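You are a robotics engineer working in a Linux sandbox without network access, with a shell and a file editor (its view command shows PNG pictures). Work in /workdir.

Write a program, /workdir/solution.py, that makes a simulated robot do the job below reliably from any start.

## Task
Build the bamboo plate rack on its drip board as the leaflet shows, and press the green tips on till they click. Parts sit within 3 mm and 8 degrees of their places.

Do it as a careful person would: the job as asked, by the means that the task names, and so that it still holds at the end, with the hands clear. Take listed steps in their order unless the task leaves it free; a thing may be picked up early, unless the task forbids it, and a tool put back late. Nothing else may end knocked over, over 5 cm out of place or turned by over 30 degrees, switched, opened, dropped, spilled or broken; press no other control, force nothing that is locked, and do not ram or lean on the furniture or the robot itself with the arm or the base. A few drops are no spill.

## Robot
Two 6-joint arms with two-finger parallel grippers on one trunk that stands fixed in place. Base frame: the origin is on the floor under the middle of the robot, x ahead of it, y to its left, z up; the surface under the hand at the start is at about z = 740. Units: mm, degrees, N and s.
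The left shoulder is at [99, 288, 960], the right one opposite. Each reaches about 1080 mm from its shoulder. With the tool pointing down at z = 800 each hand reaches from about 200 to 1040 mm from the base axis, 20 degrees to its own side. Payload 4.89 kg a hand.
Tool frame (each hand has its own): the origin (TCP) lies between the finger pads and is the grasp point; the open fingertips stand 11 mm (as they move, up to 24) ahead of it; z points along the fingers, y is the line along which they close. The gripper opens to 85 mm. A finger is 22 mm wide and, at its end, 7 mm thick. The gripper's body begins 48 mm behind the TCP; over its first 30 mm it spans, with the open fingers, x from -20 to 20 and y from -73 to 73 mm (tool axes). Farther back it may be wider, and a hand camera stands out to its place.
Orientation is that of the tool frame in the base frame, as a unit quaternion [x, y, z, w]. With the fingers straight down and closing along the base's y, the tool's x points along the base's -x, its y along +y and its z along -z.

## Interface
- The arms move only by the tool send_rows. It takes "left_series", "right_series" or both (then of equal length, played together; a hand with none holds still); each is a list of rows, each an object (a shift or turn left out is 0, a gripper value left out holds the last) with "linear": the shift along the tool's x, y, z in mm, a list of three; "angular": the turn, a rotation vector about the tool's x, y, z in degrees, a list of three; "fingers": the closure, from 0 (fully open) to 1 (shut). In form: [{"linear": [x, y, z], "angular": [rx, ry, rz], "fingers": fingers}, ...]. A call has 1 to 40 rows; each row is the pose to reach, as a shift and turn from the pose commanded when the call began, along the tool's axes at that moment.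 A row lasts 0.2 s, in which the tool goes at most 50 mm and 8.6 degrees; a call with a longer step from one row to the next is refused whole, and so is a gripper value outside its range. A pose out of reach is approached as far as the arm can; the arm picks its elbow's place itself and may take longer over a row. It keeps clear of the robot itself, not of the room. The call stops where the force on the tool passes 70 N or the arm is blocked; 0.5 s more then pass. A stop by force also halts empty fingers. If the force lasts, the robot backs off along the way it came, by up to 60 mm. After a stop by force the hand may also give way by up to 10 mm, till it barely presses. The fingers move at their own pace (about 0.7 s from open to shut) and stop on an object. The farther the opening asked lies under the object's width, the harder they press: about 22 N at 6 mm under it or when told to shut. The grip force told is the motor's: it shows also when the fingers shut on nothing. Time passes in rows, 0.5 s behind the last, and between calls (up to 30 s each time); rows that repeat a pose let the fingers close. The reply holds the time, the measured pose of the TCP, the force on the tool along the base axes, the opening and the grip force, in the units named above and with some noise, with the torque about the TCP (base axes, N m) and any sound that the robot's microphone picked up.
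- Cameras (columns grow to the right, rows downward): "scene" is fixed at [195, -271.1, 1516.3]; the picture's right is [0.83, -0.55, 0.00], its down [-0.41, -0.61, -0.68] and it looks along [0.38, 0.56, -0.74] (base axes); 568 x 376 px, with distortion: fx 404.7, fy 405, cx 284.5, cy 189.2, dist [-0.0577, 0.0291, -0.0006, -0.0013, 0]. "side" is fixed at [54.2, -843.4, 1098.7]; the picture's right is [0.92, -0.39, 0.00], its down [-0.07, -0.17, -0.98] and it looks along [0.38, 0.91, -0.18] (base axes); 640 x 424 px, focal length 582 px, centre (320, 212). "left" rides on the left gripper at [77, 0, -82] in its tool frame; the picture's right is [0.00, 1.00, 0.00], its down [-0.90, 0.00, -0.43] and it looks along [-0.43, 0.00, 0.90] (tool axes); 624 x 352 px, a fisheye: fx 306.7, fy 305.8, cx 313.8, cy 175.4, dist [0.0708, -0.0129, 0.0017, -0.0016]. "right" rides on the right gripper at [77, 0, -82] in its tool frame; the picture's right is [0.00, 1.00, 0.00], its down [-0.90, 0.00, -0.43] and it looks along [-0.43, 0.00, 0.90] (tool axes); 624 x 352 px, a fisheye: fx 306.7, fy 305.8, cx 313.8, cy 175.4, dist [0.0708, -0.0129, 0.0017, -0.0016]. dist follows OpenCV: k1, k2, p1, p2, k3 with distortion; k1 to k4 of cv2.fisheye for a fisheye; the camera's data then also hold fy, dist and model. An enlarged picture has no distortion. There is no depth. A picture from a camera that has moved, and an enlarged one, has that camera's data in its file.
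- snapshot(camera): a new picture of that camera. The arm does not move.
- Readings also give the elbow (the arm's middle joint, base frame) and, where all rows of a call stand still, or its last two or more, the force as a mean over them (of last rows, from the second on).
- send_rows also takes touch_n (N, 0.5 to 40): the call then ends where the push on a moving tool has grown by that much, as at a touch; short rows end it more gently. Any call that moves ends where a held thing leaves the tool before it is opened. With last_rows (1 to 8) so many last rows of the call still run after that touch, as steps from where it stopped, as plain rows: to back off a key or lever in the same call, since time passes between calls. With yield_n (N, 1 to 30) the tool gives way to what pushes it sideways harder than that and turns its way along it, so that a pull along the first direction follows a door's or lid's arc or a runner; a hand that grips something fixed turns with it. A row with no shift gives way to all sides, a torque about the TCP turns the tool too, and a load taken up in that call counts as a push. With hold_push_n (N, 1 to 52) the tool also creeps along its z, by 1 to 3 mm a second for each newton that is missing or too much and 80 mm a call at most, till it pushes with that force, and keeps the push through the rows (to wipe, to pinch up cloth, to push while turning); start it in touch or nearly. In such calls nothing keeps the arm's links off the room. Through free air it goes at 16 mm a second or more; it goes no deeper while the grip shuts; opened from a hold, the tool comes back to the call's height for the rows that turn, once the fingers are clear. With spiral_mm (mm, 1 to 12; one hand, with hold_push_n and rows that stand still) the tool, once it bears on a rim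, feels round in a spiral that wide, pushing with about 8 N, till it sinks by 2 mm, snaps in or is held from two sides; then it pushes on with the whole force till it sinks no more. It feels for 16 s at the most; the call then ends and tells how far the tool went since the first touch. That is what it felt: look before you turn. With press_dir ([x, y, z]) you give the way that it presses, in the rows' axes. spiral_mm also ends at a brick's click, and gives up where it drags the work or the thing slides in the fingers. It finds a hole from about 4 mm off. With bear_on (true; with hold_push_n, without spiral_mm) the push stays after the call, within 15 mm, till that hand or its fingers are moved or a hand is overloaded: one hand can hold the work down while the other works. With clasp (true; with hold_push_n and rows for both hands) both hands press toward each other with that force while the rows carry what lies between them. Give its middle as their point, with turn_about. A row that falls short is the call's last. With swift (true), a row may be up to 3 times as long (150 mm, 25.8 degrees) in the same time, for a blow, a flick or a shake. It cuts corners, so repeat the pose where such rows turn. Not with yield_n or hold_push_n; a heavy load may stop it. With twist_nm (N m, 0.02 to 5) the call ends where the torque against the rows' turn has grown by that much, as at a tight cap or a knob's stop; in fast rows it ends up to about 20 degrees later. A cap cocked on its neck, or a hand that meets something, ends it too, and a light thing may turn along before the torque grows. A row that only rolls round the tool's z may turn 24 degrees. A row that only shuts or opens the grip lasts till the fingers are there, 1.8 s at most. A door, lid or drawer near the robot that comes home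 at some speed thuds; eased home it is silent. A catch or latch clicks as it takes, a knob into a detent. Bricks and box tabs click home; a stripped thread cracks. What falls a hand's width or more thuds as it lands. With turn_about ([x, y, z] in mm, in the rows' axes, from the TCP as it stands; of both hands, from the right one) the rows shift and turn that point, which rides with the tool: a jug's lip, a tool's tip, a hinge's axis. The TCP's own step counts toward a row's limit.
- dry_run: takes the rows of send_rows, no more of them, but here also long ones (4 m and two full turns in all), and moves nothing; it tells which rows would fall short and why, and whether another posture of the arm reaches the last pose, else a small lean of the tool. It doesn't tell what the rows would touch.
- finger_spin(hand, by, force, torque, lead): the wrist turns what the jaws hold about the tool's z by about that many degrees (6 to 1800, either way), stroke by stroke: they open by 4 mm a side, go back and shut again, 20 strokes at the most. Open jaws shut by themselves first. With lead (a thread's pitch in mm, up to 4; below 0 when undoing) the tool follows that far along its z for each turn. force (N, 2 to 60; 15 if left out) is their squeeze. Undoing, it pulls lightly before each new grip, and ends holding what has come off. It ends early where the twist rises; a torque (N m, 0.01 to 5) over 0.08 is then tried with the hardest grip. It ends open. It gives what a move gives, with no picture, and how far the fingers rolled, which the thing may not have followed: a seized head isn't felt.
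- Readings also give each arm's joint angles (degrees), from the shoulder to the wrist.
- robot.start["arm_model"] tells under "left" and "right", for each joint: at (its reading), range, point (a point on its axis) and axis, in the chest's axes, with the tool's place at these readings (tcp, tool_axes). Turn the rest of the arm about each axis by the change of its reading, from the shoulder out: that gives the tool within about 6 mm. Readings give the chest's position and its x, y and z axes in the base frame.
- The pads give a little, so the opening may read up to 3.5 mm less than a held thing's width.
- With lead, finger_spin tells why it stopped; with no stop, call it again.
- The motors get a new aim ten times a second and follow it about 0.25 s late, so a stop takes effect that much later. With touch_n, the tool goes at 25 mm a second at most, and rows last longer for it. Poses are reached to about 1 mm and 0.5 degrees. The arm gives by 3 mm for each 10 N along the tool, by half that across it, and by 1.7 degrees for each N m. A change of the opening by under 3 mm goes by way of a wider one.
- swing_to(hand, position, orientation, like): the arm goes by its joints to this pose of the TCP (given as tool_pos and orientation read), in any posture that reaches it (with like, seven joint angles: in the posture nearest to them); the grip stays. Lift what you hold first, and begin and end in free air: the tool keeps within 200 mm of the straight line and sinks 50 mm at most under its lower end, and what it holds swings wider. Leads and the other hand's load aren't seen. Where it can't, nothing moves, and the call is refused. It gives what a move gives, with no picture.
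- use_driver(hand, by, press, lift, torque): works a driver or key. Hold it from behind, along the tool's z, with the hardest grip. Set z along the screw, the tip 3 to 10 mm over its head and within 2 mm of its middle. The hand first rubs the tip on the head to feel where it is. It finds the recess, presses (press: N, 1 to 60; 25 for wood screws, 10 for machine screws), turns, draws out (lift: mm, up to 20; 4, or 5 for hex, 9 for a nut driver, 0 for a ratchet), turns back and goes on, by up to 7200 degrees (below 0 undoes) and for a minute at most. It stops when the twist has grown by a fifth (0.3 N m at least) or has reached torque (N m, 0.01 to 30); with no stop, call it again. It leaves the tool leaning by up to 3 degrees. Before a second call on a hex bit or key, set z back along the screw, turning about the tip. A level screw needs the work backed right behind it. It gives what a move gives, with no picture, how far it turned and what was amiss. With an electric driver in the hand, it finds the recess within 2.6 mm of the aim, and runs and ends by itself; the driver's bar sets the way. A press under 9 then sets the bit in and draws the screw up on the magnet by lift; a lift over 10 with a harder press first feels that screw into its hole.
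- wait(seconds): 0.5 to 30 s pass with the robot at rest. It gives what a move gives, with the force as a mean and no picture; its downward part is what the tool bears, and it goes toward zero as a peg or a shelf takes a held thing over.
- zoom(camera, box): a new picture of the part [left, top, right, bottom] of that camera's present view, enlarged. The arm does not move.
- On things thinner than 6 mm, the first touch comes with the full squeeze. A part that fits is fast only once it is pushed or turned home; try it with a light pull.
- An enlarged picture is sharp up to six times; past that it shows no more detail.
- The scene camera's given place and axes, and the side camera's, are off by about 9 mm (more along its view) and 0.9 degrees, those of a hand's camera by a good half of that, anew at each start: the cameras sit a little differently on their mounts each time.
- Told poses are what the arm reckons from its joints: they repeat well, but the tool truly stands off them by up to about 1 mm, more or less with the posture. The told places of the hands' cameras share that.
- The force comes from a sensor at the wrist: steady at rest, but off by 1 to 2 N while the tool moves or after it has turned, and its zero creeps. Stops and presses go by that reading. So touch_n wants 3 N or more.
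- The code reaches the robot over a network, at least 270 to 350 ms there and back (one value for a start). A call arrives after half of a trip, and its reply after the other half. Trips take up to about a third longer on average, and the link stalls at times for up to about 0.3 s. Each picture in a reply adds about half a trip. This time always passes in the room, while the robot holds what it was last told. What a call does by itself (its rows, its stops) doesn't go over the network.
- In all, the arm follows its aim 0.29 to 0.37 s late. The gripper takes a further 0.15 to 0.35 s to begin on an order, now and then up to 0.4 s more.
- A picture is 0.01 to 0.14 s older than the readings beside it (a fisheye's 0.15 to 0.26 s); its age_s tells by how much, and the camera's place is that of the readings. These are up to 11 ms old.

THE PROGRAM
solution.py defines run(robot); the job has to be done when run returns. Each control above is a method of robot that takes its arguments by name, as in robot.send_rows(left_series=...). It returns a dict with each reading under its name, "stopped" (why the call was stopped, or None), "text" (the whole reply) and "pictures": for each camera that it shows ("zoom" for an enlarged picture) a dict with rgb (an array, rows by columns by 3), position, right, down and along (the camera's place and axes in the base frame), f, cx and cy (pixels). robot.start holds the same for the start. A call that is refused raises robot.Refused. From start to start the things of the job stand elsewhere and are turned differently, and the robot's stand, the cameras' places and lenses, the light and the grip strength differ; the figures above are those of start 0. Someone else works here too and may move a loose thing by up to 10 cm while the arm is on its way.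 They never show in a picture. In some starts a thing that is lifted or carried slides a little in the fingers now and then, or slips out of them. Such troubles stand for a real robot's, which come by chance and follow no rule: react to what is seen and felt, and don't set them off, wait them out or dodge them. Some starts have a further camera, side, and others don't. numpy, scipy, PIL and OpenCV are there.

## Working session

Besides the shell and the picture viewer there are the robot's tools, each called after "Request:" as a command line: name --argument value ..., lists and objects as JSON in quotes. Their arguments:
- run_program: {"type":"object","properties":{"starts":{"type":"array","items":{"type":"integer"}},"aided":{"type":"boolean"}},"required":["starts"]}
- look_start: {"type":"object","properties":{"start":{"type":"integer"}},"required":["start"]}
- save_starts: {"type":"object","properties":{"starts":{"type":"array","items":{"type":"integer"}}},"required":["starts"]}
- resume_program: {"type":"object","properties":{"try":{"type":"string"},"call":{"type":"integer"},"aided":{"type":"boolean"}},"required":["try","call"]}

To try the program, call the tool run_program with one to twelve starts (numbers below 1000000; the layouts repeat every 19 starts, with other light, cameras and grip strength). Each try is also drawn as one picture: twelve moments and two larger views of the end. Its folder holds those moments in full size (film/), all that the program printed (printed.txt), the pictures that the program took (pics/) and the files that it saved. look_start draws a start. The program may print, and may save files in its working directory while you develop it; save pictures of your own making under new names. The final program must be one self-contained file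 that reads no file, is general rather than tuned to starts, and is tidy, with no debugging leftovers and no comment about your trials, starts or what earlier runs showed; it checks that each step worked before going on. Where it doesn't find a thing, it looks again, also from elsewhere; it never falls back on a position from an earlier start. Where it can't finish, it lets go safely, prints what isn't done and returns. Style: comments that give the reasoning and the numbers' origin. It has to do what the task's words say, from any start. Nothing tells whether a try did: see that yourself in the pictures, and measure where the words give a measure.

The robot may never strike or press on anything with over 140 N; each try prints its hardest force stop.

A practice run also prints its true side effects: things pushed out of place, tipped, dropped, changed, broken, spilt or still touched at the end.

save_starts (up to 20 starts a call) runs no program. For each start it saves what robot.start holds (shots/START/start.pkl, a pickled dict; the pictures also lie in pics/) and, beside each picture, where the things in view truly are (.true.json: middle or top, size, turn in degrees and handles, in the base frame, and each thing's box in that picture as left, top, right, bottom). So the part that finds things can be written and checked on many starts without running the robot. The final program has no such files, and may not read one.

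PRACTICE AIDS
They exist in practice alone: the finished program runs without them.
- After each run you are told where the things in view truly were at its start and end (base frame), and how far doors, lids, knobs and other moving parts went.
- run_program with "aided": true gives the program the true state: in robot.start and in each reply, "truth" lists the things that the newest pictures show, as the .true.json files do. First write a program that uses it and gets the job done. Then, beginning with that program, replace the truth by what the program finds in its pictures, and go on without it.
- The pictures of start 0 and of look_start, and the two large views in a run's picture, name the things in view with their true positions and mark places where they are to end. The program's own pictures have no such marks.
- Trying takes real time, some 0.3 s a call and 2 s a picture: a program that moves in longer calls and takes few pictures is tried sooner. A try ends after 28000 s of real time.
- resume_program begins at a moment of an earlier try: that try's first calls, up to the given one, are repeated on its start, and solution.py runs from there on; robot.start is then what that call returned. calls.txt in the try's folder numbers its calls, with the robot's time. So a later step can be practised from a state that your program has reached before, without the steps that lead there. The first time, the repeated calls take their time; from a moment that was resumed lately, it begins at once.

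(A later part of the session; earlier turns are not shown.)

```bash
cd /workdir && wc -l src/*.py && cat dev/build.sh && cat dev/off.py && cat dev/debug.py && cat dev/ed.py
```

```text
  309 src/a_geom.py
  464 src/b_vision.py
  212 src/c_arm.py
  338 src/d_job.py
  516 src/e_build.py
 1839 total
#!/bin/bash
# build.sh [final] [extra files]
cd /workdir
if [ "$1" = final ]; then cat src/[a-z]_*.py > solution.py; else cat src/[a-z]_*.py dev/debug.py "$@" > solution.py; fi
python3 -m py_compile solution.py
import pickle,sys,json,glob,time,os
for f in sorted(glob.glob('/workdir/src/[a-z]_*.py')): exec(compile(open(f).read(),f,'exec'))
np.set_printoptions(precision=2,suppress=True,linewidth=160)
M0=shift(77, 0, -82) @ spin(Y, -25.56) @ spin(Z, 90)
ALL=dict(SHAPES,board=BOARD,ring=RING,pin=PIN,block=BLOCK,leaflet=LEAFLET)
def load(run,n,mount=None):
    d=pickle.load(open(f'/workdir/runs/{run}/dbg/{n:03d}.pkl','rb'))
    pic=sorted(glob.glob(f'/workdir/runs/{run}/pics/*_zoom.png'),key=lambda f:int(os.path.basename(f).split('_')[0]))[nums(run).index(n)]
    rgb=cv2.imread(pic)[:,:,::-1]
    v=View(dict(rgb=rgb,f=d['f'],cx=d['c'][0],cy=d['c'][1]),d['tool'],d['gap'],d['mount'] if mount is None else mount); v.n=n; v.d=d
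    v.bodies=[Body(n,ALL[n],at) for n,at,_ in d['bodies'] if n in ALL]
    v.js=json.load(open(pic[:-3]+'json')); v.pic=pic
    return v
def nums(run): return sorted(int(os.path.basename(f)[:-4]) for f in glob.glob(f'/workdir/runs/{run}/dbg/*.pkl'))
def draw(v,groups,others=(),up=1):
    im=np.clip(v.rgb[:,:,::-1],0,255).astype(np.uint8).copy()
    if up!=1: im=cv2.resize(im,None,fx=up,fy=up,interpolation=cv2.INTER_CUBIC)
    for g in groups:
        o=Outline(v,g,others)
        if not o.usable: continue
        sl=max(.8,.3*o.scale); off,st=o.offsets(3*sl)
        for p,d,s in zip(o.pixels,off,st):
            cv2.circle(im,tuple(np.round(((p+.5)*up-.5)*16).astype(int)),16,(255,0,0) if abs(d)<sl and s>FAINT_EDGE else (0,0,255),-1,cv2.LINE_AA,4)
    return im
def grid(ims,cols,size=None):
    if size: ims=[cv2.resize(i,(size,size),interpolation=cv2.INTER_AREA) for i in ims]
    while len(ims)%cols: ims=ims+[ims[0]*0]
    return np.vstack([np.hstack(ims[i:i+cols]) for i in range(0,len(ims),cols)])
def desc(b): return f'{b.name}({b.at[0,3]:.1f},{b.at[1,3]:.1f},{b.at[2,3]:.1f}|{heading(b.at[:3,0]):.1f} t{angle_between(b.at[:3,2],Z):.1f})'
def state(path):
    d=pickle.load(open(path,'rb')); st=pickle.load(open('/workdir/shots/0/start.pkl','rb')); st.update(d['start'])
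    class R: start=st
    B=Builder(R); B.mount[:]=d['mount']; B.table=d['table']; B.mat=d['mat']; B.arm.aim=d['aim']; wall=d['wall']
    room=Boxes([(-450,400,-1500,wall,-60,-1.5),(-1500,600,wall,wall+300,-60,1200),(390,700,-1500,1000,-60,1200),(-175,175,-1000,-346,0,102),(175,390,-1000,-400,0,270)])
    for n,at,r,s,l in d['bodies']:
        b=Body(n,room,at) if n=='room' else part(n,at) if n in SHAPES else Body(n,ALL[n],at)
        B.bodies.append(b)
        for g,k in ((B.rack,r),(B.stock,s),(B.loose,l)):
            if k: g.append(b)
    return B


# ================= development hooks (never part of the final program)
import os as _os, pickle as _pk, sys as _sys, time as _time, traceback as _tb
np.set_printoptions(precision=2, suppress=True, linewidth=170)
_S = dict(n=0, w=None, calls=0, truth=None)
def _desc(b): return f'{b.name}({b.at[0,3]:.1f},{b.at[1,3]:.1f},{b.at[2,3]:.1f}|{heading(b.at[:3,0]):.1f} t{angle_between(b.at[:3,2],Z):.1f})'
def _log(*a): print('  .', *a, flush=True)
def _draw(v, groups, others=()):
    im = np.clip(v.rgb[:, :, ::-1], 0, 255).astype(np.uint8).copy() if not hasattr(v, 'im') else v.im
    for g in groups:
        o = Outline(v, g, others)
        if not o.usable: continue
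        sl = max(.8, .3*o.scale); off, st = o.offsets(3*sl)
        for p, d, s in zip(o.pixels, off, st):
            cv2.circle(im, tuple(np.round(p*16).astype(int)), 18, (255, 0, 0) if abs(d) < sl and s > FAINT_EDGE else (0, 0, 255), -1, cv2.LINE_AA, 4)
    v.im = im
    _os.makedirs('dbg', exist_ok=True); cv2.imwrite(f'dbg/{v.n:03d}.jpg', im, [1, 88])
_fit0 = fit
def fit(views, bodies, others, frame, play, reach=2.0):
    view = views[0]
    before = bodies[0].at.copy()
    r = _fit0(views, bodies, others, frame, play, reach)
    names = [f.name for f in _tb.extract_stack()]
    if not any(n in names for n in ('find_beams', 'find_green', 'hole_pixels')):
        d = inv(frame) @ bodies[0].at @ inv(before) @ frame
        _log(f'fit v{view.n} {_desc(bodies[0])} x{len(bodies)} agree {r:.2f} moved', d[:3, 3], turn_of(d))
        for v in views: _draw(v, [bodies], others)
    return r
_zoom0 = Worker.zoom
def _zoom(self, box):
    v = _zoom0(self, box); _S['w'] = self; v.n = _S['calls']
    _os.makedirs('dbg', exist_ok=True)
    _pk.dump(dict(tool=v.tool, gap=self.arm.gap, mount=self.mount.copy(), f=v.f, c=v.centre, table=self.table, mat=self.mat,
                  bodies=[(b.name, b.at, b in self.rack) for b in self.bodies], held=self.held and self.held.name, in_hand=self.grasp and inv(self.grasp.tool), truth=_S['truth']), open(f'dbg/{v.n:03d}.pkl', 'wb'))
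    return v
Worker.zoom = _zoom
def _wrap(cls, name, before=None, after=None):
    f0 = getattr(cls, name)
    def f(self, *a, **k):
        if before: before(self, *a, **k)
        r = f0(self, *a, **k)
        if after: after(self, r, *a, **k)
        return r
    setattr(cls, name, f)
_wrap(Worker, 'calibrate', after=lambda s, r, *a: _log('calib', r, (inv(s.nominal)@s.mount)[:3, 3], turn_of(inv(s.nominal)@s.mount), 'table', round(s.table, 2)))
_wrap(Worker, 'map_room', after=lambda s, r, *a: _log('room', r, r and ('wall', s.bodies[0].shape.low[1, 1])))
_wrap(Worker, 'survey', after=lambda s, r, *a: len(s.rack) == 6 and _log('survey', s.missing(), [_desc(b) for b in s.loose if 'peg' not in b.name or b.at[2, 2] < .9]))
_wrap(Builder, 'install', before=lambda s, seat: print(f'== {seat.name} call {_S["calls"]} t={s.arm.reply["time"]}', flush=True))
def _mh0(s, *a): _S['ih'] = inv(s.grasp.tool)
def _mh1(s, r, *a):
    s.in_hand = inv(s.grasp.tool); d = shift(z=-12) @ s.in_hand @ inv(_S['ih']) @ shift(z=12); _log('in hand moved', d[:3, 3], turn_of(d), 'foot', s.in_hand[:3, 3]-_S['ih'][:3, 3])
_wrap(Builder, 'measure_held', _mh0, _mh1)
def _pl(s, r, body, seat):
    if r is None: return _log('plan NONE', _desc(body))
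    g = r[0]; t = body.at @ g.tool; y, l = yaw_and_lean(t)
    _log('plan', _desc(body), f'w{g.width} cost {g.cost:.0f} yaw {y:.0f} lean', l[:2].round(), 'at', g.tool[:3, 3].round(1), 'to', 'seat' if r[1] is None else _desc(part(body.name, r[1])))
_wrap(Builder, 'plan', after=_pl)
_wrap(Builder, 'line_up', after=lambda s, r, seat: _log('home', r[:3, 3], 'yaw', round(yaw_and_lean(r)[0], 2), 'seat', _desc(part(seat.name, seat.locate()))))
_wrap(Builder, 'feel_home', after=lambda s, r, seat, home, w: _log('short', round(s.arm.measured[2, 3] - home[2, 3], 1)))
_wrap(Worker, 'examine', after=lambda s, r, name, g: _log('examine', _desc(part(name, g[0][0])), r and _desc(s.loose[0])))
def _state(s, seat):
    _pk.dump(dict(mount=s.mount, table=s.table, mat=s.mat, wall=s.bodies[0].shape.low[1, 1], aim=s.arm.aim, start={k: s.robot.start[k] for k in ('arm_model', 'chest position')},
        bodies=[(b.name, b.at, b in s.rack, b in s.stock, b in s.loose) for b in s.bodies[:2] + s.rack + [b for b in s.bodies[2:] if b not in s.rack]]), open(f'dbg/state_{len(s.rack) - 6:02d}_{_S["calls"]}.st', 'wb'))
    if len(s.rack) - 6 >= _STOP: raise GiveUp('dev stop')
_wrap(Builder, 'install', before=_state)
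_STOP = 99
class _Robot:
    def __init__(s, r): s._r = r; s.start = r.start; s.Refused = r.Refused
    def __getattr__(s, n):
        def f(**k):
            r = getattr(s._r, n)(**k); _S['calls'] += 1
            if r.get('truth'):
                _S['truth'] = r['truth']
                for t in (r['truth']['things'] if isinstance(r['truth'], dict) else r['truth']):
                    K = _S.setdefault('known', []); c = np.array(t['centre']); w = _S['w']
                    if not any(n == t['name'] and norm(c - p) < 4 for n, p in K):
                        K.append((t['name'], c))
                        if w and len(w.loose) + len(w.rack) > 22 and not (w.held and w.held.name == t['name']) and not any(b.name == t['name'] and norm(b.middle - c) < 3 for b in w.rack):
                            _log('TRUTH new', t['name'], t['centre'], t['yaw'], t['tilt'])
            if n == 'send_rows' and 'left_series' in k:
                o = {a: b for a, b in k.items() if a not in ('left_series', 'press_dir')}
                extra = [l for l in r['text'].split('\n') if not l.startswith(('time', 'left_', 'right_', 'chest', 'left joints', 'right joints'))]
                rows = k['left_series']
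                if o or extra or (len(rows) == 1 and 'fingers' in rows[0]) or _VERBOSE:
                    _log(f'c{_S["calls"]} t{r["time"]} n{len(rows)}', o or '', 'p', r['left_tool_pos'], 'y%.2f' % yaw_and_lean(pose(turn=Rotation.from_quat(r['left_orientation']).as_rotvec(degrees=True)))[0], 'F', r['left_force'], 'gap', r['left_finger_gap'], ' | '.join(extra).replace('the force on the tool changed by as much as was asked; the commanded pose now lies on the row\'s line, as far along as the tool got', 'TOUCH')[:400])
            return r
        return f
_VERBOSE = False
_run0 = run
def run(robot):
    t = _time.time(); c = _time.process_time()
    out = _sys.stdout; _sys.stdout = open('log.txt', 'w')
    try: _run0(_Robot(robot))
    except Exception: print(''.join(_tb.format_exc().splitlines(True)[-4:]))
    _sys.stdout.close(); _sys.stdout = out
    L = [l.replace('Trying again: ', '').replace('; the commanded pose is now the measured one', '') for l in open('log.txt') if not l.startswith(('  .', '==', 'Not set in'))]
    print(''.join(L[-12:])[-420:], f'real {_time.time()-t:.0f}s cpu {_time.process_time()-c:.0f}s')
def sub(path, pairs):
    s=open(path).read()
    for a,b in pairs:
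        assert a in s, (path,a)
        s=s.replace(a,b)
    open(path,'w').write(s)
def cut(path,a,b,new):
    s=open(path).read(); i=s.index(a); j=s.index(b,i) if b else len(s)
    open(path,'w').write(s[:i]+new+s[j:])
```

```bash
cd /workdir && cat src/a_geom.py
```

```text
"""Builds the bamboo plate rack on its drip board, in the leaflet's order.

The left hand does all the work. Its camera is calibrated first; then each part is found,
gripped, measured in the fingers, set over its measured place, felt home and checked.
Units are mm, degrees and N. A pose is a 4 x 4 matrix; a part's origin is the middle of its foot.
"""
import collections
import contextlib
import functools
import itertools

import cv2
import numpy as np
from numpy.linalg import inv, norm
from scipy.optimize import least_squares
from scipy.spatial.transform import Rotation

X, Y, Z = np.eye(3)


# ---------------------------------------------------------------- poses

def pose(place=(0, 0, 0), turn=(0, 0, 0)):
    """A pose from a place and a rotation vector."""
    T = np.eye(4)
    T[:3, :3] = cv2.Rodrigues(np.radians(np.asarray(turn, float)))[0]
    T[:3, 3] = place
    return T


def shift(x=0.0, y=0.0, z=0.0):
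    return pose((x, y, z))


def spin(axis, angle):
    return pose(turn=axis * angle)


def turn_of(T):
    return Rotation.from_matrix(T[:3, :3]).as_rotvec(degrees=True)


def carry(T, points):
    return np.asarray(points, float) @ T[:3, :3].T + T[:3, 3]


def unit(v):
    return v / np.maximum(norm(v, axis=-1, keepdims=True), 1e-9)


def heading(v):
    return np.degrees(np.arctan2(v[1], v[0]))


def angle_between(a, b):
    return np.degrees(np.arccos(np.clip(unit(a) @ unit(b), -1, 1)))


def wrap(angle):
    return (angle + 180) % 360 - 180


def span(reach, step):
    """Values from -reach to reach, with 0 among them."""
    return np.linspace(-reach, reach, 2 * int(np.ceil(reach / step)) + 1)


# ---------------------------------------------------------------- shapes
# An edge is sampled as rows of six numbers: a point and the edge's direction there.

def circle(middle, radius, count=24):
    a = np.linspace(0, 2 * np.pi, count, endpoint=False)
    out = np.c_[np.cos(a), np.sin(a), 0 * a]
    return np.c_[middle + radius * out, np.cross(Z, out)]


def segment(a, b, step):
    a, b = np.array(a, float), np.array(b, float)
    count = max(1, round(norm(b - a) / step))
    along = (np.arange(count)[:, None] + 0.5) / count
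    return np.c_[a + along * (b - a), np.tile(unit(b - a), (count, 1))]


def rectangle(half_x, half_y, z, corner, step):
    """The straight parts of a rectangle with rounded corners."""
    x, y = half_x - corner, half_y - corner
    return np.vstack([segment((-x, s * half_y, z), (x, s * half_y, z), step) for s in (-1, 1)]
                     + [segment((s * half_x, -y, z), (s * half_x, y, z), step) for s in (-1, 1)])


def prism(half_side):
    """The edges of a beam 18 wide, from the corners (x, z) of one half of its side."""
    side = half_side + [(-x, z) for x, z in half_side[::-1]]
    return np.vstack([segment((x, -9, z), (x, 9, z), 3) for x, z in side]
                     + [segment((a[0], y, a[1]), (b[0], y, b[1]), 4)
                        for a, b in zip(side, side[1:] + side[:1]) for y in (-9, 9)])


class Boxes:
    """A solid of boxes (x0, x1, y0, y1, z0, z1), with the edges that show well in a picture."""

    def __init__(self, boxes, edges=()):
        boxes = np.array(boxes, float).reshape(-1, 3, 2)
        self.low, self.high = boxes.min(2), boxes.max(2)
        self.bounds = self.low.min(0), self.high.max(0)
        self.lines = np.vstack([np.zeros((0, 6)), *edges])

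    def distance(self, points):
        out = np.maximum(self.low - points[..., None, :], points[..., None, :] - self.high)
        return (norm(np.maximum(out, 0), axis=-1) + np.minimum(out.max(-1), 0)).min(-1)

    def edges(self, eye):
        return self.lines

    @functools.lru_cache(64)
    def skin(self, step=9.0):
        """Points all over the surface, closer together than a peg is thick."""
        points = []
        for low, high in zip(self.low, self.high):
            axes = [np.linspace(a, b, int(np.ceil((b - a) / step)) + 1) for a, b in zip(low, high)]
            grid = np.stack(np.meshgrid(*axes), -1).reshape(-1, 3)
            points.append(grid[((grid == low) | (grid == high)).any(1)])
        return np.vstack(points)


class Turned:
    """A solid turned about z, given by (z, radius) from its foot to its top."""

    def __init__(self, profile, edges=()):
        self.z, self.r = np.array(profile, float).T
        radius = self.r.max()
        self.bounds = np.array([-radius, -radius, 0]), np.array([radius, radius, self.z[-1]])
        self.lines = np.vstack([np.zeros((0, 6)), *edges])
        # Outward normals (radial, z) of the foot, of each cone between two rims, and of the top.
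        cones = unit(np.c_[np.diff(self.z), -np.diff(self.r)])
        self.normals = np.vstack([(0, -1), cones, (0, 1)])

    def distance(self, points):
        z = points[..., 2]
        side = np.hypot(points[..., 0], points[..., 1]) - np.interp(z, self.z, self.r)
        end = np.maximum(-z, z - self.z[-1])
        outside = np.hypot(np.maximum(side, 0), np.maximum(end, 0))
        return outside + np.minimum(np.maximum(side, end), 0)

    def edges(self, eye):
        """The outline as seen from eye, and the rims that are creased enough to show."""
        lines = [self.lines]
        for i, (z, r) in enumerate(zip(self.z, self.r)):
            rim = circle(z * Z, r, 24 if r < 15 else 60)
            sight = eye - rim[:, :3]
            outward = (sight[:, :2] * rim[:, :2]).sum(1) / r
            below, above = (np.c_[outward, sight[:, 2]] @ self.normals[i:i + 2].T > 0).T
            creased = self.normals[i] @ self.normals[i + 1] < 0.75
            lines.append(rim[below | above if creased else below ^ above])
        for i, (radial, upward) in enumerate(self.normals[1:-1]):
            # A cone's outline runs where its normal is square to the line of sight.
            cosine = ((radial * self.r[i] + upward * (self.z[i] - eye[2]))
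                      / max(radial * norm(eye[:2]), 1e-9))
            if abs(cosine) < 1 and self.z[i + 1] - self.z[i] > 1:
                for a in np.radians(heading(eye)) + np.arccos(cosine) * np.array([-1, 1]):
                    ends = [(self.r[k] * np.cos(a), self.r[k] * np.sin(a), self.z[k])
                            for k in (i, i + 1)]
                    lines.append(segment(*ends, max(1.2, (self.z[i + 1] - self.z[i]) / 24)))
        return np.vstack(lines)

    @functools.lru_cache(64)
    def skin(self, step=9.0):
        heights = np.r_[self.z, np.arange(step, self.z[-1], step)]
        return np.vstack([circle(z * Z, r, max(6, int(r)))[:, :3]
                          for z, r in zip(heights, np.interp(heights, self.z, self.r))])


class Body:
    """A thing in the room: its shape and where it is believed to be."""

    def __init__(self, name, shape, at):
        self.name, self.shape, self.at = name, shape, at

    @property
    def middle(self):
        return carry(self.at, np.add(*self.shape.bounds) / 2)

    @property
    def skin(self):
        return carry(self.at, self.shape.skin())

    def edges(self, eye):
        local = self.shape.edges(carry(inv(self.at), eye))
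        return np.c_[carry(self.at, local[:, :3]), local[:, 3:] @ self.at[:3, :3].T]

    def distance(self, points, far=40.0):
        """Distance of each point from the surface, negative inside, and far at the most."""
        local = (points - self.at[:3, 3]) @ self.at[:3, :3]
        low, high = self.shape.bounds
        near = ((local > low - far) & (local < high + far)).all(-1)
        result = np.full(near.shape, far)
        if near.any():
            result[near] = np.minimum(self.shape.distance(local[near]), far)
        return result


# The kit's dimensions, measured in close-up pictures. All holes are 8.4 wide, for tenons and
# pins of 8; the half-laps are 18.6 wide, for wood of 18.
HOLE_RADIUS = 4.2
BAR_HOLES = np.array([(-42, 0, 10), (-17, 0, 20), (17, 0, 20), (42, 0, 10)], float)
RAIL_HOLES = np.array([(38 * k, 0, 22) for k in range(-2, 3)], float)
HOLES = {'long rail': RAIL_HOLES, 'cross bar': BAR_HOLES}
BOARD_TOP = 10.8
PIN_ROWS = (-112.0, 40.0)      # along the board, from its middle toward the ring
RING_AT = 101.0
PEG_PITCH = 44.0               # in the block that the pegs come in
BLOCK_TOP = 24.0
TENON = {'short peg': 14.0, 'tall peg': 20.0}

HOLE = Boxes([(-5, 5, -5, 5, -1, 0)], [circle(0 * Z, HOLE_RADIUS)])
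BAR_BOXES = [(-65, 65, -9, 9, 0, 10), (-32.7, 32.7, -9, 9, 0, 20),
             (-65, -51.3, -9, 9, 0, 20), (51.3, 65, -9, 9, 0, 20)]
RAIL_BOXES = [(-98, 98, -9, 9, 10, 22), (-66.7, 66.7, -9, 9, 0, 22),
              (-98, -85.3, -9, 9, 0, 22), (85.3, 98, -9, 9, 0, 22)]
BAR = Boxes(BAR_BOXES, [circle(hole, HOLE_RADIUS) for hole in BAR_HOLES])
RAIL = Boxes(RAIL_BOXES, [circle(hole, HOLE_RADIUS) for hole in RAIL_HOLES])
SHORT_PEG = Turned([(0, 2.8), (1.2, 4), (13.99, 4), (14, 6), (75, 6), (78, 5), (80, 0.5)])
TALL_PEG = Turned([(0, 2.8), (1.2, 4), (19.99, 4), (20, 6), (120, 6), (120.01, 4), (126.6, 4),
                   (128, 2.8)])
TIP = Turned([(0, 8.5), (13, 8.5), (16.5, 7)], [circle(0 * Z, HOLE_RADIUS)])
POT = Turned([(0, 28), (85, 28)], [circle(85 * Z, 25, 60)])
PIN = Turned([(0, 4), (7.5, 4), (9, 2.8)])
RING = Turned([(0, 31.9), (8.3, 31.9)], [circle(8.3 * Z, 28.6, 60)])
# The board's rim is rounded, so its edge shows 1 mm under its top.
BOARD = Boxes([(-137.7, 137.7, -74.7, 74.7, 0, 9.9)], [rectangle(137.7, 74.7, 9.9, 18, 5)])
BLOCK = Boxes([(-103, 103, -36, 36, 0, BLOCK_TOP)], [rectangle(103, 36, BLOCK_TOP, 6, 5)])
# The leaflet lies in its own x-y plane, from its lower edge up; it leans back by 30 degrees.
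LEAFLET = Boxes([(0, 306, -213, 213, -8, 0)],
                [segment((0, -210, 0), (0, 210, 0), 8)]
                + [segment((5, y, 0), (150, y, 0), 6) for y in (-212, 212)])
LEAFLET_LEAN = shift(z=2) @ spin(Y, -60)
MAT = Boxes([(-174, 174, -299, 299, 0, 0)], [rectangle(174, 299, 0, 25, 8)])

SHAPES = {'cross bar': BAR, 'long rail': RAIL, 'short peg': SHORT_PEG, 'tall peg': TALL_PEG,
          'tip': TIP, 'spoon pot': POT}
# An upright beam is measured best by its holes alone; lying any other way it needs all its edges.
OUTLINED = {**SHAPES, 'cross bar': Boxes(BAR_BOXES, [
    BAR.lines, prism([(32.7, 20), (32.7, 10), (51.3, 10), (51.3, 20), (65, 20), (65, 0)]),
    *(circle(x * X, HOLE_RADIUS) for x in BAR_HOLES[:, 0])]), 'long rail': Boxes(RAIL_BOXES, [
        RAIL.lines, prism([(66.7, 0), (66.7, 10), (85.3, 10), (85.3, 0), (98, 0), (98, 22)]),
        *(circle(x * X + 10 * Z, HOLE_RADIUS) for x in (-76, 76))])}
COUNTS = {'cross bar': 2, 'long rail': 2, 'short peg': 6, 'tall peg': 4, 'tip': 4, 'spoon pot': 1}


def part(name, at):
    return Body(name, (SHAPES if at[2, 2] > 0.9 else OUTLINED)[name], at)


def resting_poses(name):
    """The poses in which a part can lie on a level surface, in groups: upright, a quarter turn
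    of the gripping hand from that, and two such turns from it. A peg cannot stand by itself;
    held from its end, it is let go as flat as the hand can lean."""
    if name in HOLES:
        groups = [[0 * X], [90 * Y, -90 * Y], [90 * X, -90 * X, 180 * X]]
    else:
        groups = [[90 * Y], [60 * Y]] if name in TENON else [[0 * X], [90 * Y], [180 * Y]]
    low, high = SHAPES[name].bounds
    return [[shift(z=abs(pose(turn=turn)[2, :3]) @ (high - low) / 2) @ pose(turn=turn) @ pose(-(low + high) / 2)
             for turn in group] for group in groups]


def board_set(at):
    """The drip board, its ring and its four pins."""
    return ([Body('board', BOARD, at), Body('ring', RING, at @ shift(RING_AT, 0, BOARD_TOP))]
            + [Body('pin', PIN, at @ shift(x, y, BOARD_TOP)) for x in PIN_ROWS for y in (-17, 17)])


def block_set(at):
    """The peg block and its pegs, which stand on their shoulders in two rows."""
    names = ['short peg'] * 3 + ['tall peg'] * 2
    return [Body('block', BLOCK, at)] + [
        part(name, at @ shift((k - 2) * PEG_PITCH, side * PEG_PITCH / 2, BLOCK_TOP - TENON[name]))
        for k, name in enumerate(names) for side in (1, -1)]


def fingertip(gap):
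    """How far the fingertips stand ahead of the TCP: they swing on links of 57 mm,
    from 24 mm when shut to 11 mm when open."""
    return 24 - 57 + np.sqrt(57 ** 2 - (gap / 2 - 6) ** 2)


def hand_shape(gap):
    """The gripper in the tool frame, from side views of it."""
    g, tip = gap / 2, fingertip(gap)
    knuckle = 63 + gap / 8
    boxes = [(-20, 20, -42, 42, -100, -48),       # palm
             (-38, 38, -27, 27, -200, -98), (-27, 27, -38, 38, -200, -98),    # round body
             (-55, -30, -18, 18, -120, -80),      # box on its back
             (64, 99, -13, 13, -113, -80), (38, 70, -6, 6, -125, -100)]       # camera and stalk
    for s in (-1, 1):
        boxes += [(-11, 11, s * g, s * (g + 7), tip - 38, tip),               # pad
                  (-8, 8, s * g, s * (g + 13), tip - 42, tip - 6),            # finger
                  (-14, 14, s * g, s * (g + 31), tip - 58, tip - 41),         # its joint
                  (-20, 20, s * g, s * (g + 31 + knuckle) / 2, -55, tip - 52),
                  (-20, 20, s * 20, s * knuckle, -92, -52)]
    return Boxes(boxes)


@functools.cache
def hand_skin(gap):
    """Points on the gripper, each with the room that it is to keep: 2 mm for the fingers, which
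    are placed by sight, and 6 mm for the rest."""
    skin = hand_shape(gap).skin()
    return np.c_[skin, np.where(skin[:, 2] > fingertip(gap) - 40, 2, 6)]
```

```bash
cd /workdir && sed -n 1,420p src/e_build.py
```

```text
# ---------------------------------------------------------------- gripping

Hold = collections.namedtuple('Hold', 'point axis width spare depth cost')
Grasp = collections.namedtuple('Grasp', 'tool width opening cost firm')
MAKESHIFT = 30         # a hold of this cost only serves to bring a part to a better place
AMPLE = 8.0            # room to spare beyond this is no better


def holds_of(body):
    """Where the pads may hold a part: a point and the closing axis in the part's frame, the width
    there, how much wider the fingers come, and how far under the point they may reach."""
    if body.name not in HOLES:
        up = body.at[2, :3]
        headings = range(0, 180, 15) if abs(up[2]) > 0.9 else [heading(up) + 90]
        width, spare, depth, heights = {
            'short peg': (12, 12, 16, (63, 45, 25)), 'tall peg': (12, 12, 13, (104, 70, 35)),
            'tip': (17, 14, 7, (8,)), 'spoon pot': (56, 18, 16, (66, 45, 20))}[body.name]
        return [Hold(z * Z, carry(spin(Z, a), X), width, spare, depth, cost)
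                for z, cost in zip(heights, (0, 20, MAKESHIFT)) for a in headings]
    half, _, top = body.shape.bounds[1]
    holds = []
    for x in (0, -20, 20, half - 10, 10 - half, *((-50, 50) if body.name == 'long rail' else ())):
        cost = abs(x) / 2 if abs(x) <= 20 else MAKESHIFT + abs(x) / 4
        holds += [Hold((x, 0, 10), Y, 18, spare, 8, cost + more) for spare, more in ((20, 0), (9, 8))]
        holds.append(Hold((x, 0, top / 2), Z, top, 14, 8, MAKESHIFT + cost))
        # Along the wall the hand has to lean sideways; the beam then rolls a little in the grip.
        holds += [Hold((x, 0, 10), carry(spin(X, roll), axis), 21, 10, 1, 2 * MAKESHIFT + cost + abs(roll))
                  for axis in (Y, Z) for roll in (-20, -10, 10, 20)]
    if body.name == 'cross bar' and body.at[2, 2] > 0.9:
        # Lengthwise, with the fingers in the notches: the hand can then lean away from the wall.
        holds.append(Hold((0, 0, 16), X, 65.4, 6, 4.5, 10))
        holds += [Hold((x, 0, 16), X, 13.7, 6, 4.5, MAKESHIFT + 20) for x in (-58.15, 58.15)]
    return holds


def grasps_of(body):
    """All ways to grip a part as it lies, as poses of the tool in the part's frame."""
    grasps = []
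    for hold in holds_of(body):
        point, axis = carry(body.at, hold.point), body.at[:3, :3] @ hold.axis
        if abs(axis[2]) > 0.5:
            continue
        # The fingertips stay 2.5 mm above the part's underside, and so above what it lies on.
        below = np.arange(0, hold.depth + 2.6, 0.5)
        depth = below[body.distance(point - np.outer(below, Z)) < 0.1].max() - 2.5
        for side, pitch in itertools.product((axis, -axis), (0, 10, 20, 30, 38, 45, 52, 60)):
            ahead = unit(np.cross(Z, side))
            frame = pose(point)
            frame[:3, :3] = np.c_[ahead, side, np.cross(ahead, side)]
            # A pad, 22 wide, leans on its lower corner; its cut at the point's level is centred.
            p = np.radians(max(pitch, 0.01))
            corner = (depth * np.tan(p) - min(depth / np.tan(p), 22 / np.cos(p) - depth * np.tan(p))) / 2
            # Drawn back, the other corner stays off the table when the part is turned over.
            for sign, back in itertools.product((1, -1) if pitch else (1,),
                                                (0, 10) if pitch == 45 else (0,)):
                tool = (frame @ shift(sign * (corner - back), 0, depth) @ spin(Y, sign * pitch)
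                        @ shift(sign * 11, 0, -fingertip(hold.width)))
                # Leaning one way brings the camera over the part, the other way down beside it.
                cost = hold.cost + pitch * (0.3 if sign > 0 else 0.45) + 2 * back
                grasps.append(Grasp(inv(body.at) @ tool, hold.width, hold.width + hold.spare, cost,
                                    hold.cost < MAKESHIFT and not back))
    return grasps


def turns_of(name):
    """The turns about its z that leave a part looking the same."""
    return [spin(Z, a) for a in range(0, 360, 180 if name in HOLES else 15)]


# ---------------------------------------------------------------- building

# A part's place in the rack: locate() gives its pose from those of the guides it is set on,
# and it meets them depth mm above that.
Seat = collections.namedtuple('Seat', 'name guides locate depth')


# How closely a part is aimed (mm, degrees) and how far aside it is tried after a miss. Chamfers
# lead pins and tenons in from 1.4 mm off and the ring has 0.6 mm to spare, a half-lap just 0.3 mm.
AIMS = {'cross bar': (0.5, 0.4, 1.2), 'long rail': (0.25, 0.13, 0.4), 'short peg': (0.45, 9, 1),
        'tall peg': (0.45, 9, 1), 'tip': (0.45, 9, 1), 'spoon pot': (0.3, 9, 0.7)}


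class GiveUp(Exception):
    """The job cannot be finished."""


class Builder(Worker):
    """Picks parts up and sets them into the rack."""

    def __init__(self, robot):
        super().__init__(robot)
        self.failed = []       # poses of the tool in which a grasp went wrong

    def room_for(self, tool, gap):
        """Room to spare for the hand as it comes straight down to a pose; negative if none."""
        if angle_between(tool[:3, 2], -Z) > 62 or self.planner.clearance(tool, gap) < 0:
            return -1.0
        return min(AMPLE, *(self.planner.clearance(shift(z=up) @ tool, gap)
                            for up in (7, 25, 50)))

    def wrist_travel(self, start, goal):
        postures = [self.planner.linkage.posture(tool) for tool in (start, goal)]
        return abs(postures[0][0] - postures[1][0]) / 40 if all(postures) else 10.0

    def best_place(self, places, grasp, start):
        """Of the poses in which a part may be put, the best for this grasp, and its merit."""
        best = None, -np.inf
        for cost, k in sorted((self.wrist_travel(start, at @ grasp.tool), k) for k, at in enumerate(places)):
            if AMPLE - cost <= best[1]:
                break
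            room = self.room_for(places[k] @ grasp.tool, grasp.opening)
            if room >= 0 and room - cost > best[1]:
                best = places[k], room - cost
        return best

    def spare_places(self, name):
        """Lists of poses at the clearest spot of the table, those nearest to upright first."""
        spots = carry(self.mat, list(itertools.product(range(-270, -40, 15), range(-200, 130, 15), [12])))
        room = np.min([body.distance(spots, 115.0) for body in self.bodies[1:]], axis=0)
        spot = spots[np.argmax(room - norm(spots - carry(self.mat, (-130, 0, 0)), axis=1) / 20)]
        for rank in resting_poses(name):
            places = [pose((*spot[:2], self.table), a * Z) @ rest for rest in rank for a in range(0, 360, 20)]
            skin = SHAPES[name].skin()
            yield [at for at in places
                   if all(body.distance(carry(at, skin)).min() > 8 for body in self.bodies[1:])]

    def plan(self, body, seat):
        """A grasp and where it takes the part: to its seat (None) if any grasp can, else to a
        spare place, where it lies clear or better turned. None if it cannot be gripped."""
        def cost(grasp):
            tool = body.at @ grasp.tool
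            failures = sum(norm(tool[:3, 3] - failed[:3, 3]) < 8 and norm(turn_of(tool @ inv(failed))) < 25
                           for failed in self.failed)
            return grasp.cost + self.wrist_travel(self.arm.aim, tool) + 15 * failures

        @functools.cache
        def room_at_part(k):
            tool, gap = body.at @ grasps[k].tool, grasps[k].opening
            if body.distance(carry(tool, hand_skin(round(gap))[:, :3])).min() < 1:
                return -1.0
            return self.room_for(tool, gap)

        grasps = grasps_of(body)
        ranking = sorted((cost(grasp), k) for k, grasp in enumerate(grasps))
        seated = [seat.locate() @ turn for turn in turns_of(body.name)]
        with self.without(body):
            for places in itertools.chain([seated], self.spare_places(body.name)):
                best, most = None, -np.inf
                for price, k in ranking:
                    if 2 * AMPLE - price < most + 3:
                        break
                    if ((grasps[k].firm or places is not seated)
                            and room_at_part(k) >= max(0, most + 2 + price - AMPLE)):
                        place, merit = self.best_place(places, grasps[k], body.at @ grasps[k].tool)
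                        if merit + room_at_part(k) - price > most:
                            best, most = (grasps[k], place), merit + room_at_part(k) - price
                if best:
                    return best[0], None if places is seated else best[1]
        return None

    @contextlib.contextmanager
    def without(self, body):
        """Leaves a body out of the planning for a while."""
        self.bodies.remove(body)
        try:
            yield
        finally:
            self.bodies.append(body)

    def ways_out(self, body, angles):
        """Yields the shifts, shortest first, that take a part past all else to where it can be
        gripped from straight above."""
        grasps = [grasp for grasp in grasps_of(body)
                  if angle_between((body.at @ grasp.tool)[:3, 2], -Z) < 8]
        # Only what stands beside the part is in its way, not what it lies on.
        waist = body.skin[body.skin[:, 2] > body.middle[2] - 1]
        room = [min(3, other.distance(waist).min() - 0.5) for other in self.bodies]
        ways = [carry(spin(Z, angle), X) for angle in angles]
        for far in range(6, 170, 6):
            ways = [way for way in ways if all(other.distance(waist + far * way).min() > least
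                                               for other, least in zip(self.bodies, room))]
            for way in ways if far % 18 == 0 else ():
                moved = part(body.name, pose(far * way) @ body.at)
                if self.in_work_area(moved) and any(
                        self.room_for(moved.at @ grasp.tool, grasp.opening) > 2 for grasp in grasps):
                    yield far * way

    def plan_stroke(self, body):
        """The hand's pose with its shut fingertips on the part, its stroke and the part's shift."""
        rolls = body.name not in HOLES and abs(body.at[2, 2]) < 0.9
        angles = (heading(body.at[:3, 2]) + np.array([-90, 90]) if rolls
                  else heading(body.at[:3, 0]) + np.arange(0, 360, 30))
        for way in self.ways_out(body, angles):
            # Drawn lengthwise, a beam is touched ahead of its middle, so that it trails straight.
            along = body.at[:3, 0] @ unit(way) if body.name in HOLES else 0
            lead = 0.45 * body.shape.bounds[1][0] * unit(way) * (abs(along) > 0.95)
            above = body.middle + lead + np.outer(np.arange(-30, 60, 0.5), Z)
            top = above[body.distance(above) < 0.1][-1]
            # What rolls goes half as far as the hand, and is out from under the tips after 18 mm.
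            way = 18 * unit(way) if rolls else way
            stroke = 2 * way if rolls else way
            for pitch, turn in itertools.product(sorted(span(45, 15), key=abs), (0, 180, 90, -90)):
                tool = (pose(top + 11 * abs(np.sin(np.radians(pitch))) * Z - rolls * way / 2)
                        @ attitude(heading(way) + turn) @ spin(Y, pitch) @ shift(z=-fingertip(0)))
                if all(self.room_for(pose(k * stroke + 2 * Z) @ tool, 0) >= 0
                       for k in np.linspace(0, 1, 7)):
                    return tool, stroke, way
        raise Mishap(f'the {body.name} is out of the reach of the fingers')

    def draw_out(self, body):
        """Where the hand has no room to grip a part, its fingertips bear lightly on the part's
        top and draw it into the open."""
        with self.without(body):
            tool, stroke, way = self.plan_stroke(body)
        self.go(shift(z=15) @ tool, 0)
        if self.arm.slide(-19 * Z, 8, touch_n=4) and self.arm.aim[2, 3] < tool[2, 3] + 4:
            self.arm.slide(-0.8 * Z)       # the arm gives 0.3 mm a newton
            self.arm.slide(stroke, 20, rest=3, touch_n=15)
            body.at = pose(way) @ body.at
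        self.arm.slide(15 * Z, 30)
        self.lose(body, f'the {body.name} had to be drawn into the open first')

    def pick(self, body, grasp):
        arm = self.arm
        tool = body.at @ grasp.tool
        rise = self.rise(body, tool)
        self.go(shift(z=rise) @ tool, grasp.opening)
        # A last look from close by, for the part may have been moved since it was seen.
        if not self.confirm(self.look_at(body), body):
            if body in self.stock:
                self.relocate(self.stock)
            self.lose(body, f'the {body.name} is not where it was')
        tool = body.at @ grasp.tool
        self.failed.append(tool)
        must(arm.play([shift(z=rise - 14) @ tool]))
        if arm.slide((14 - rise) * Z, 25, touch_n=5):
            if arm.measured[2, 3] > tool[2, 3] + 2.5:
                self.lose(body, f'the fingers met something at the {body.name}')
            arm.slide(2 * Z)
        arm.grip(0)
        if not -4 < arm.gap - grasp.width < (2.5 if grasp.firm else 6):
            arm.grip(grasp.opening)
            self.lose(body, f'the fingers missed the {body.name}')
        self.failed.pop()
        self.forget(body)
        # The closing fingers centre the part between them.
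        off = carry(inv(tool), arm.measured[:3, 3])
        self.held, self.grasp = body, grasp._replace(tool=grasp.tool @ shift(off[0], 0, off[2]))
        must(arm.slide(30 * Z, 60))

    @staticmethod
    def rise(body, tool):
        """How far the hand has to rise from a part till its fingertips are 25 mm above it."""
        tips = carry(tool, 24 * Z)
        near = body.skin[norm((body.skin - tips)[:, :2], axis=1) < 45]
        return max(near[:, 2].max(initial=0) - tips[2], 15) + 25

    def confirm(self, view, body):
        """Fits a loose part anew; False if it is not within a few mm of where it was."""
        twist = 3 if body.name in HOLES or abs(body.at[2, 2]) < 0.9 else 0
        return fit_on_table(view, [body], self.others(body), 1.5, 4, twist) > 0.5

    def measure_held(self, view):
        body = self.held = part(self.held.name, view.tool @ inv(self.grasp.tool))
        if fit_in_fingers(view, body, self.bodies) < 0.45:
            raise Mishap(f'the {body.name} does not show in the fingers as it should')
        self.grasp = self.grasp._replace(tool=inv(body.at) @ view.tool)

    def hover(self, seat, place):
        """A pose near the seat from which the camera sees past the held part to the guides."""
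        wood = [body for body in self.bodies if body.name in (*HOLES, *TENON)]
        best, most = None, -np.inf
        for up, x, y in itertools.product((20, 45, 130), (0, -30, -70), (0, -24, 24, -40, 40)):
            merit = 0.8 - up / 400 - np.hypot(x, y) / 250
            tool = place @ self.grasp.tool
            tool = shift(*(tool[:2, :2] @ (x, y)), seat.depth + up) @ tool
            if merit <= most or self.planner.clearance(tool, self.arm.gap, self.load()) < 3:
                continue
            eye, held = (tool @ self.mount)[:3, 3], part(seat.name, tool @ inv(self.grasp.tool))
            marks = np.vstack([guide.edges(eye)[:, :3] for guide in seat.guides])
            marks = marks[part(seat.name, place).distance(marks) < 30]
            hand = Body('hand', hand_shape(self.arm.gap), tool)
            seen = in_sight(marks, eye, [hand, held, *set(self.bodies) - set(seat.guides)])
            merit -= max(0.8 - seen.mean(), 0)
            if seat.name in TENON:         # a peg's foot shows poorly with wood behind it
                foot = carry(held.at, np.vstack([circle(z * Z, 9, 12)[:, :3] for z in (0, 20)]))
                merit -= 0.5 * (1 - in_sight(foot + 140 * unit(foot - eye), eye, wood).mean())
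            if merit > most:
                best, most = tool, merit
        if best is None:
            raise Mishap(f'there is no room over the place of the {seat.name}')
        return best

    def line_up(self, seat):
        """Measures the held part and its guides in one picture, so that the errors of the camera
        and the arm drop out; gives the tool's pose for the part at home."""
        turns = [seat.locate() @ turn for turn in turns_of(seat.name)]
        place, _ = self.best_place(turns, self.grasp, self.arm.aim)
        if place is None:
            raise Mishap(f'the {seat.name} cannot be set in as it is held')
        turn = inv(seat.locate()) @ place
        self.go(self.hover(seat, place))
        self.held.at = self.arm.aim @ inv(self.grasp.tool)
        foot = part(seat.name, place).skin
        view = self.look_over(np.vstack([foot[foot[:, 2] < place[2, 3] + 25], self.held.skin]), 20)
        self.measure_held(view)
        merit = self.track_rack(view, place)
        if seat.guides[0].name in SHAPES:
            merit = min(self.refit(view, guide) for guide in seat.guides)
        if merit < 0.45:
            self.relocate(self.rack)
            raise Mishap(f'the place of the {seat.name} was not where it had been')
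        return seat.locate() @ turn @ self.grasp.tool

    def track_rack(self, view, near):
        """The board lies loose, so all that is built on it may have slid a little."""
        firm = [body for body in self.rack if body.name in ('board', 'ring', 'pin', *HOLES)]
        frame, others, before = pose(near[:3, 3]), self.others(*firm), firm[0].at
        if Outline(view, firm, others).agreement() < 0.45:
            moves = grid_of_moves(frame, span(4, 0.7), span(4, 0.7), [0], [0], [0], span(1, 0.5))
            search([view], firm, others, moves, 0.7)
        merit = fit([view], firm, others, frame, (1, 1, 0, 0, 0, 0.2), 1.2)
        if merit < 0.45:
            move_bodies(firm, before @ inv(firm[0].at))
        move_bodies([body for body in self.rack if body not in firm], firm[0].at @ inv(before))
        return merit

    def refit(self, view, body):
        """Fits a built-in part within its play: a peg can lean, the others can lie a little aside."""
        others, leans = self.others(body), body.name in TENON
        if Outline(view, [body], others).agreement() < 0.6:
            aside, lean = span(0 if leans else 3, 0.5), span(2.5 if leans else 0, 0.25)
            search([view], [body], others, grid_of_moves(body.at, aside, aside, [0], lean, lean, [0]), 0.5)
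        play = (0.3, 0.3, 0, 1, 1, 0) if leans else (1, 1, 0, 0, 0, 0.2)
        return fit([view], [body], others, body.at, play, 1.2)

    def feel_home(self, seat, home, widening):
        """Lowers the part until it bears. Stopped high, it stands on a rim, and is lifted and tried
        a little aside; rubbing it about would drag the loose board along."""
        arm = self.arm
        slack, twist_slack, step = AIMS[seat.name]
        above = shift(z=seat.depth + 3) @ home
        self.go(shift(z=8) @ above)
        # A single picture is least sure along the tool's x, so that way is tried first.
        level = spin(Z, yaw_and_lean(home)[0])
        for x, y in ((0, 0), (0, 0), (1, 0), (-1, 0), (0, 1), (0, -1), (2, 0), (-2, 0)):
            aside = widening * step * carry(level, (x, y, 0))
            arm.settle(pose(aside) @ above, inv(self.grasp.tool)[:3, 3], slack, twist_slack)
            touched = arm.slide(-(seat.depth + 10) * Z, 9, touch_n=7)
            short = arm.measured[2, 3] - home[2, 3]
            if seat.name == 'tip':
                for force in (12, 20):
                    if not arm.heard_snap and touched and short < 5.5 and self.holding():
                        arm.slide(-12 * Z, 6, touch_n=force)
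                if arm.heard_snap:
                    return
            elif touched and abs(short) < 3 and self.holding():
                return
            if not self.holding():
                raise Mishap(f'the {seat.name} slipped from the fingers')
            must(arm.slide((above[2, 3] - arm.aim[2, 3]) * Z, 60))
            if short < 5:      # no rim is as low as this: the part has slid in the fingers
                break
        raise Mishap(f'the {seat.name} did not go home')

    def set_in(self, seat, widening):
        self.feel_home(seat, self.line_up(seat), widening)
        body = self.let_go(seat.locate(), self.rack)
        view = self.look_at(body)
        self.track_rack(view, body.at)
        if self.refit(view, body) < 0.35:
            body.at = seat.locate()
            if self.refit(self.look_down(body.middle, 150), body) < 0.35:
                self.lose(body, f'the {body.name} does not show in its place')
        return body

    def let_go(self, at, group):
        body, self.held = part(self.held.name, at), None
        self.arm.grip(self.grasp.opening)
        self.bodies.append(body)
        group.append(body)
        self.arm.slide(self.rise(body, self.arm.aim) * Z, 100)
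        return body

    def put_down(self, place):
        self.go(shift(z=25) @ place @ self.grasp.tool)
        if place[2, 2] < 0.9:
            # On an end or a round side it has to be set down truly level, or it topples or rolls.
            self.held.at = self.arm.aim @ inv(self.grasp.tool)
            with contextlib.suppress(Mishap):
                self.measure_held(self.look_at(self.held))
            self.go(shift(z=25) @ place @ self.grasp.tool)
        self.arm.slide(-32 * Z, 12, touch_n=4)
        self.let_go(place, self.loose)
        self.loose.insert(0, self.loose.pop())

    def put_aside(self):
        """Lays the held part on the table, whichever way up the grasp allows."""
        for places in self.spare_places(self.held.name):
            place, _ = self.best_place(places, self.grasp, self.arm.aim)
            if place is not None:
                return self.put_down(place)
        raise Mishap(f'there is no place to put the {self.held.name} down')

    def holding(self):
        return self.held is not None and self.arm.gap > min(self.grasp.width - 5, 12)

    def recover(self):
        """Lifts the hand clear after a mishap, and takes note if the part has fallen."""
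        self.arm.wait()
        self.arm.aim = self.arm.measured
        if self.held and not self.holding():
            self.lost.append(part(self.held.name, self.arm.aim @ inv(self.grasp.tool)))
            self.held = None
        if self.planner.linkage.posture(shift(z=30) @ self.arm.aim):
            self.arm.slide(30 * Z, 60)

    def take(self, seat):
```

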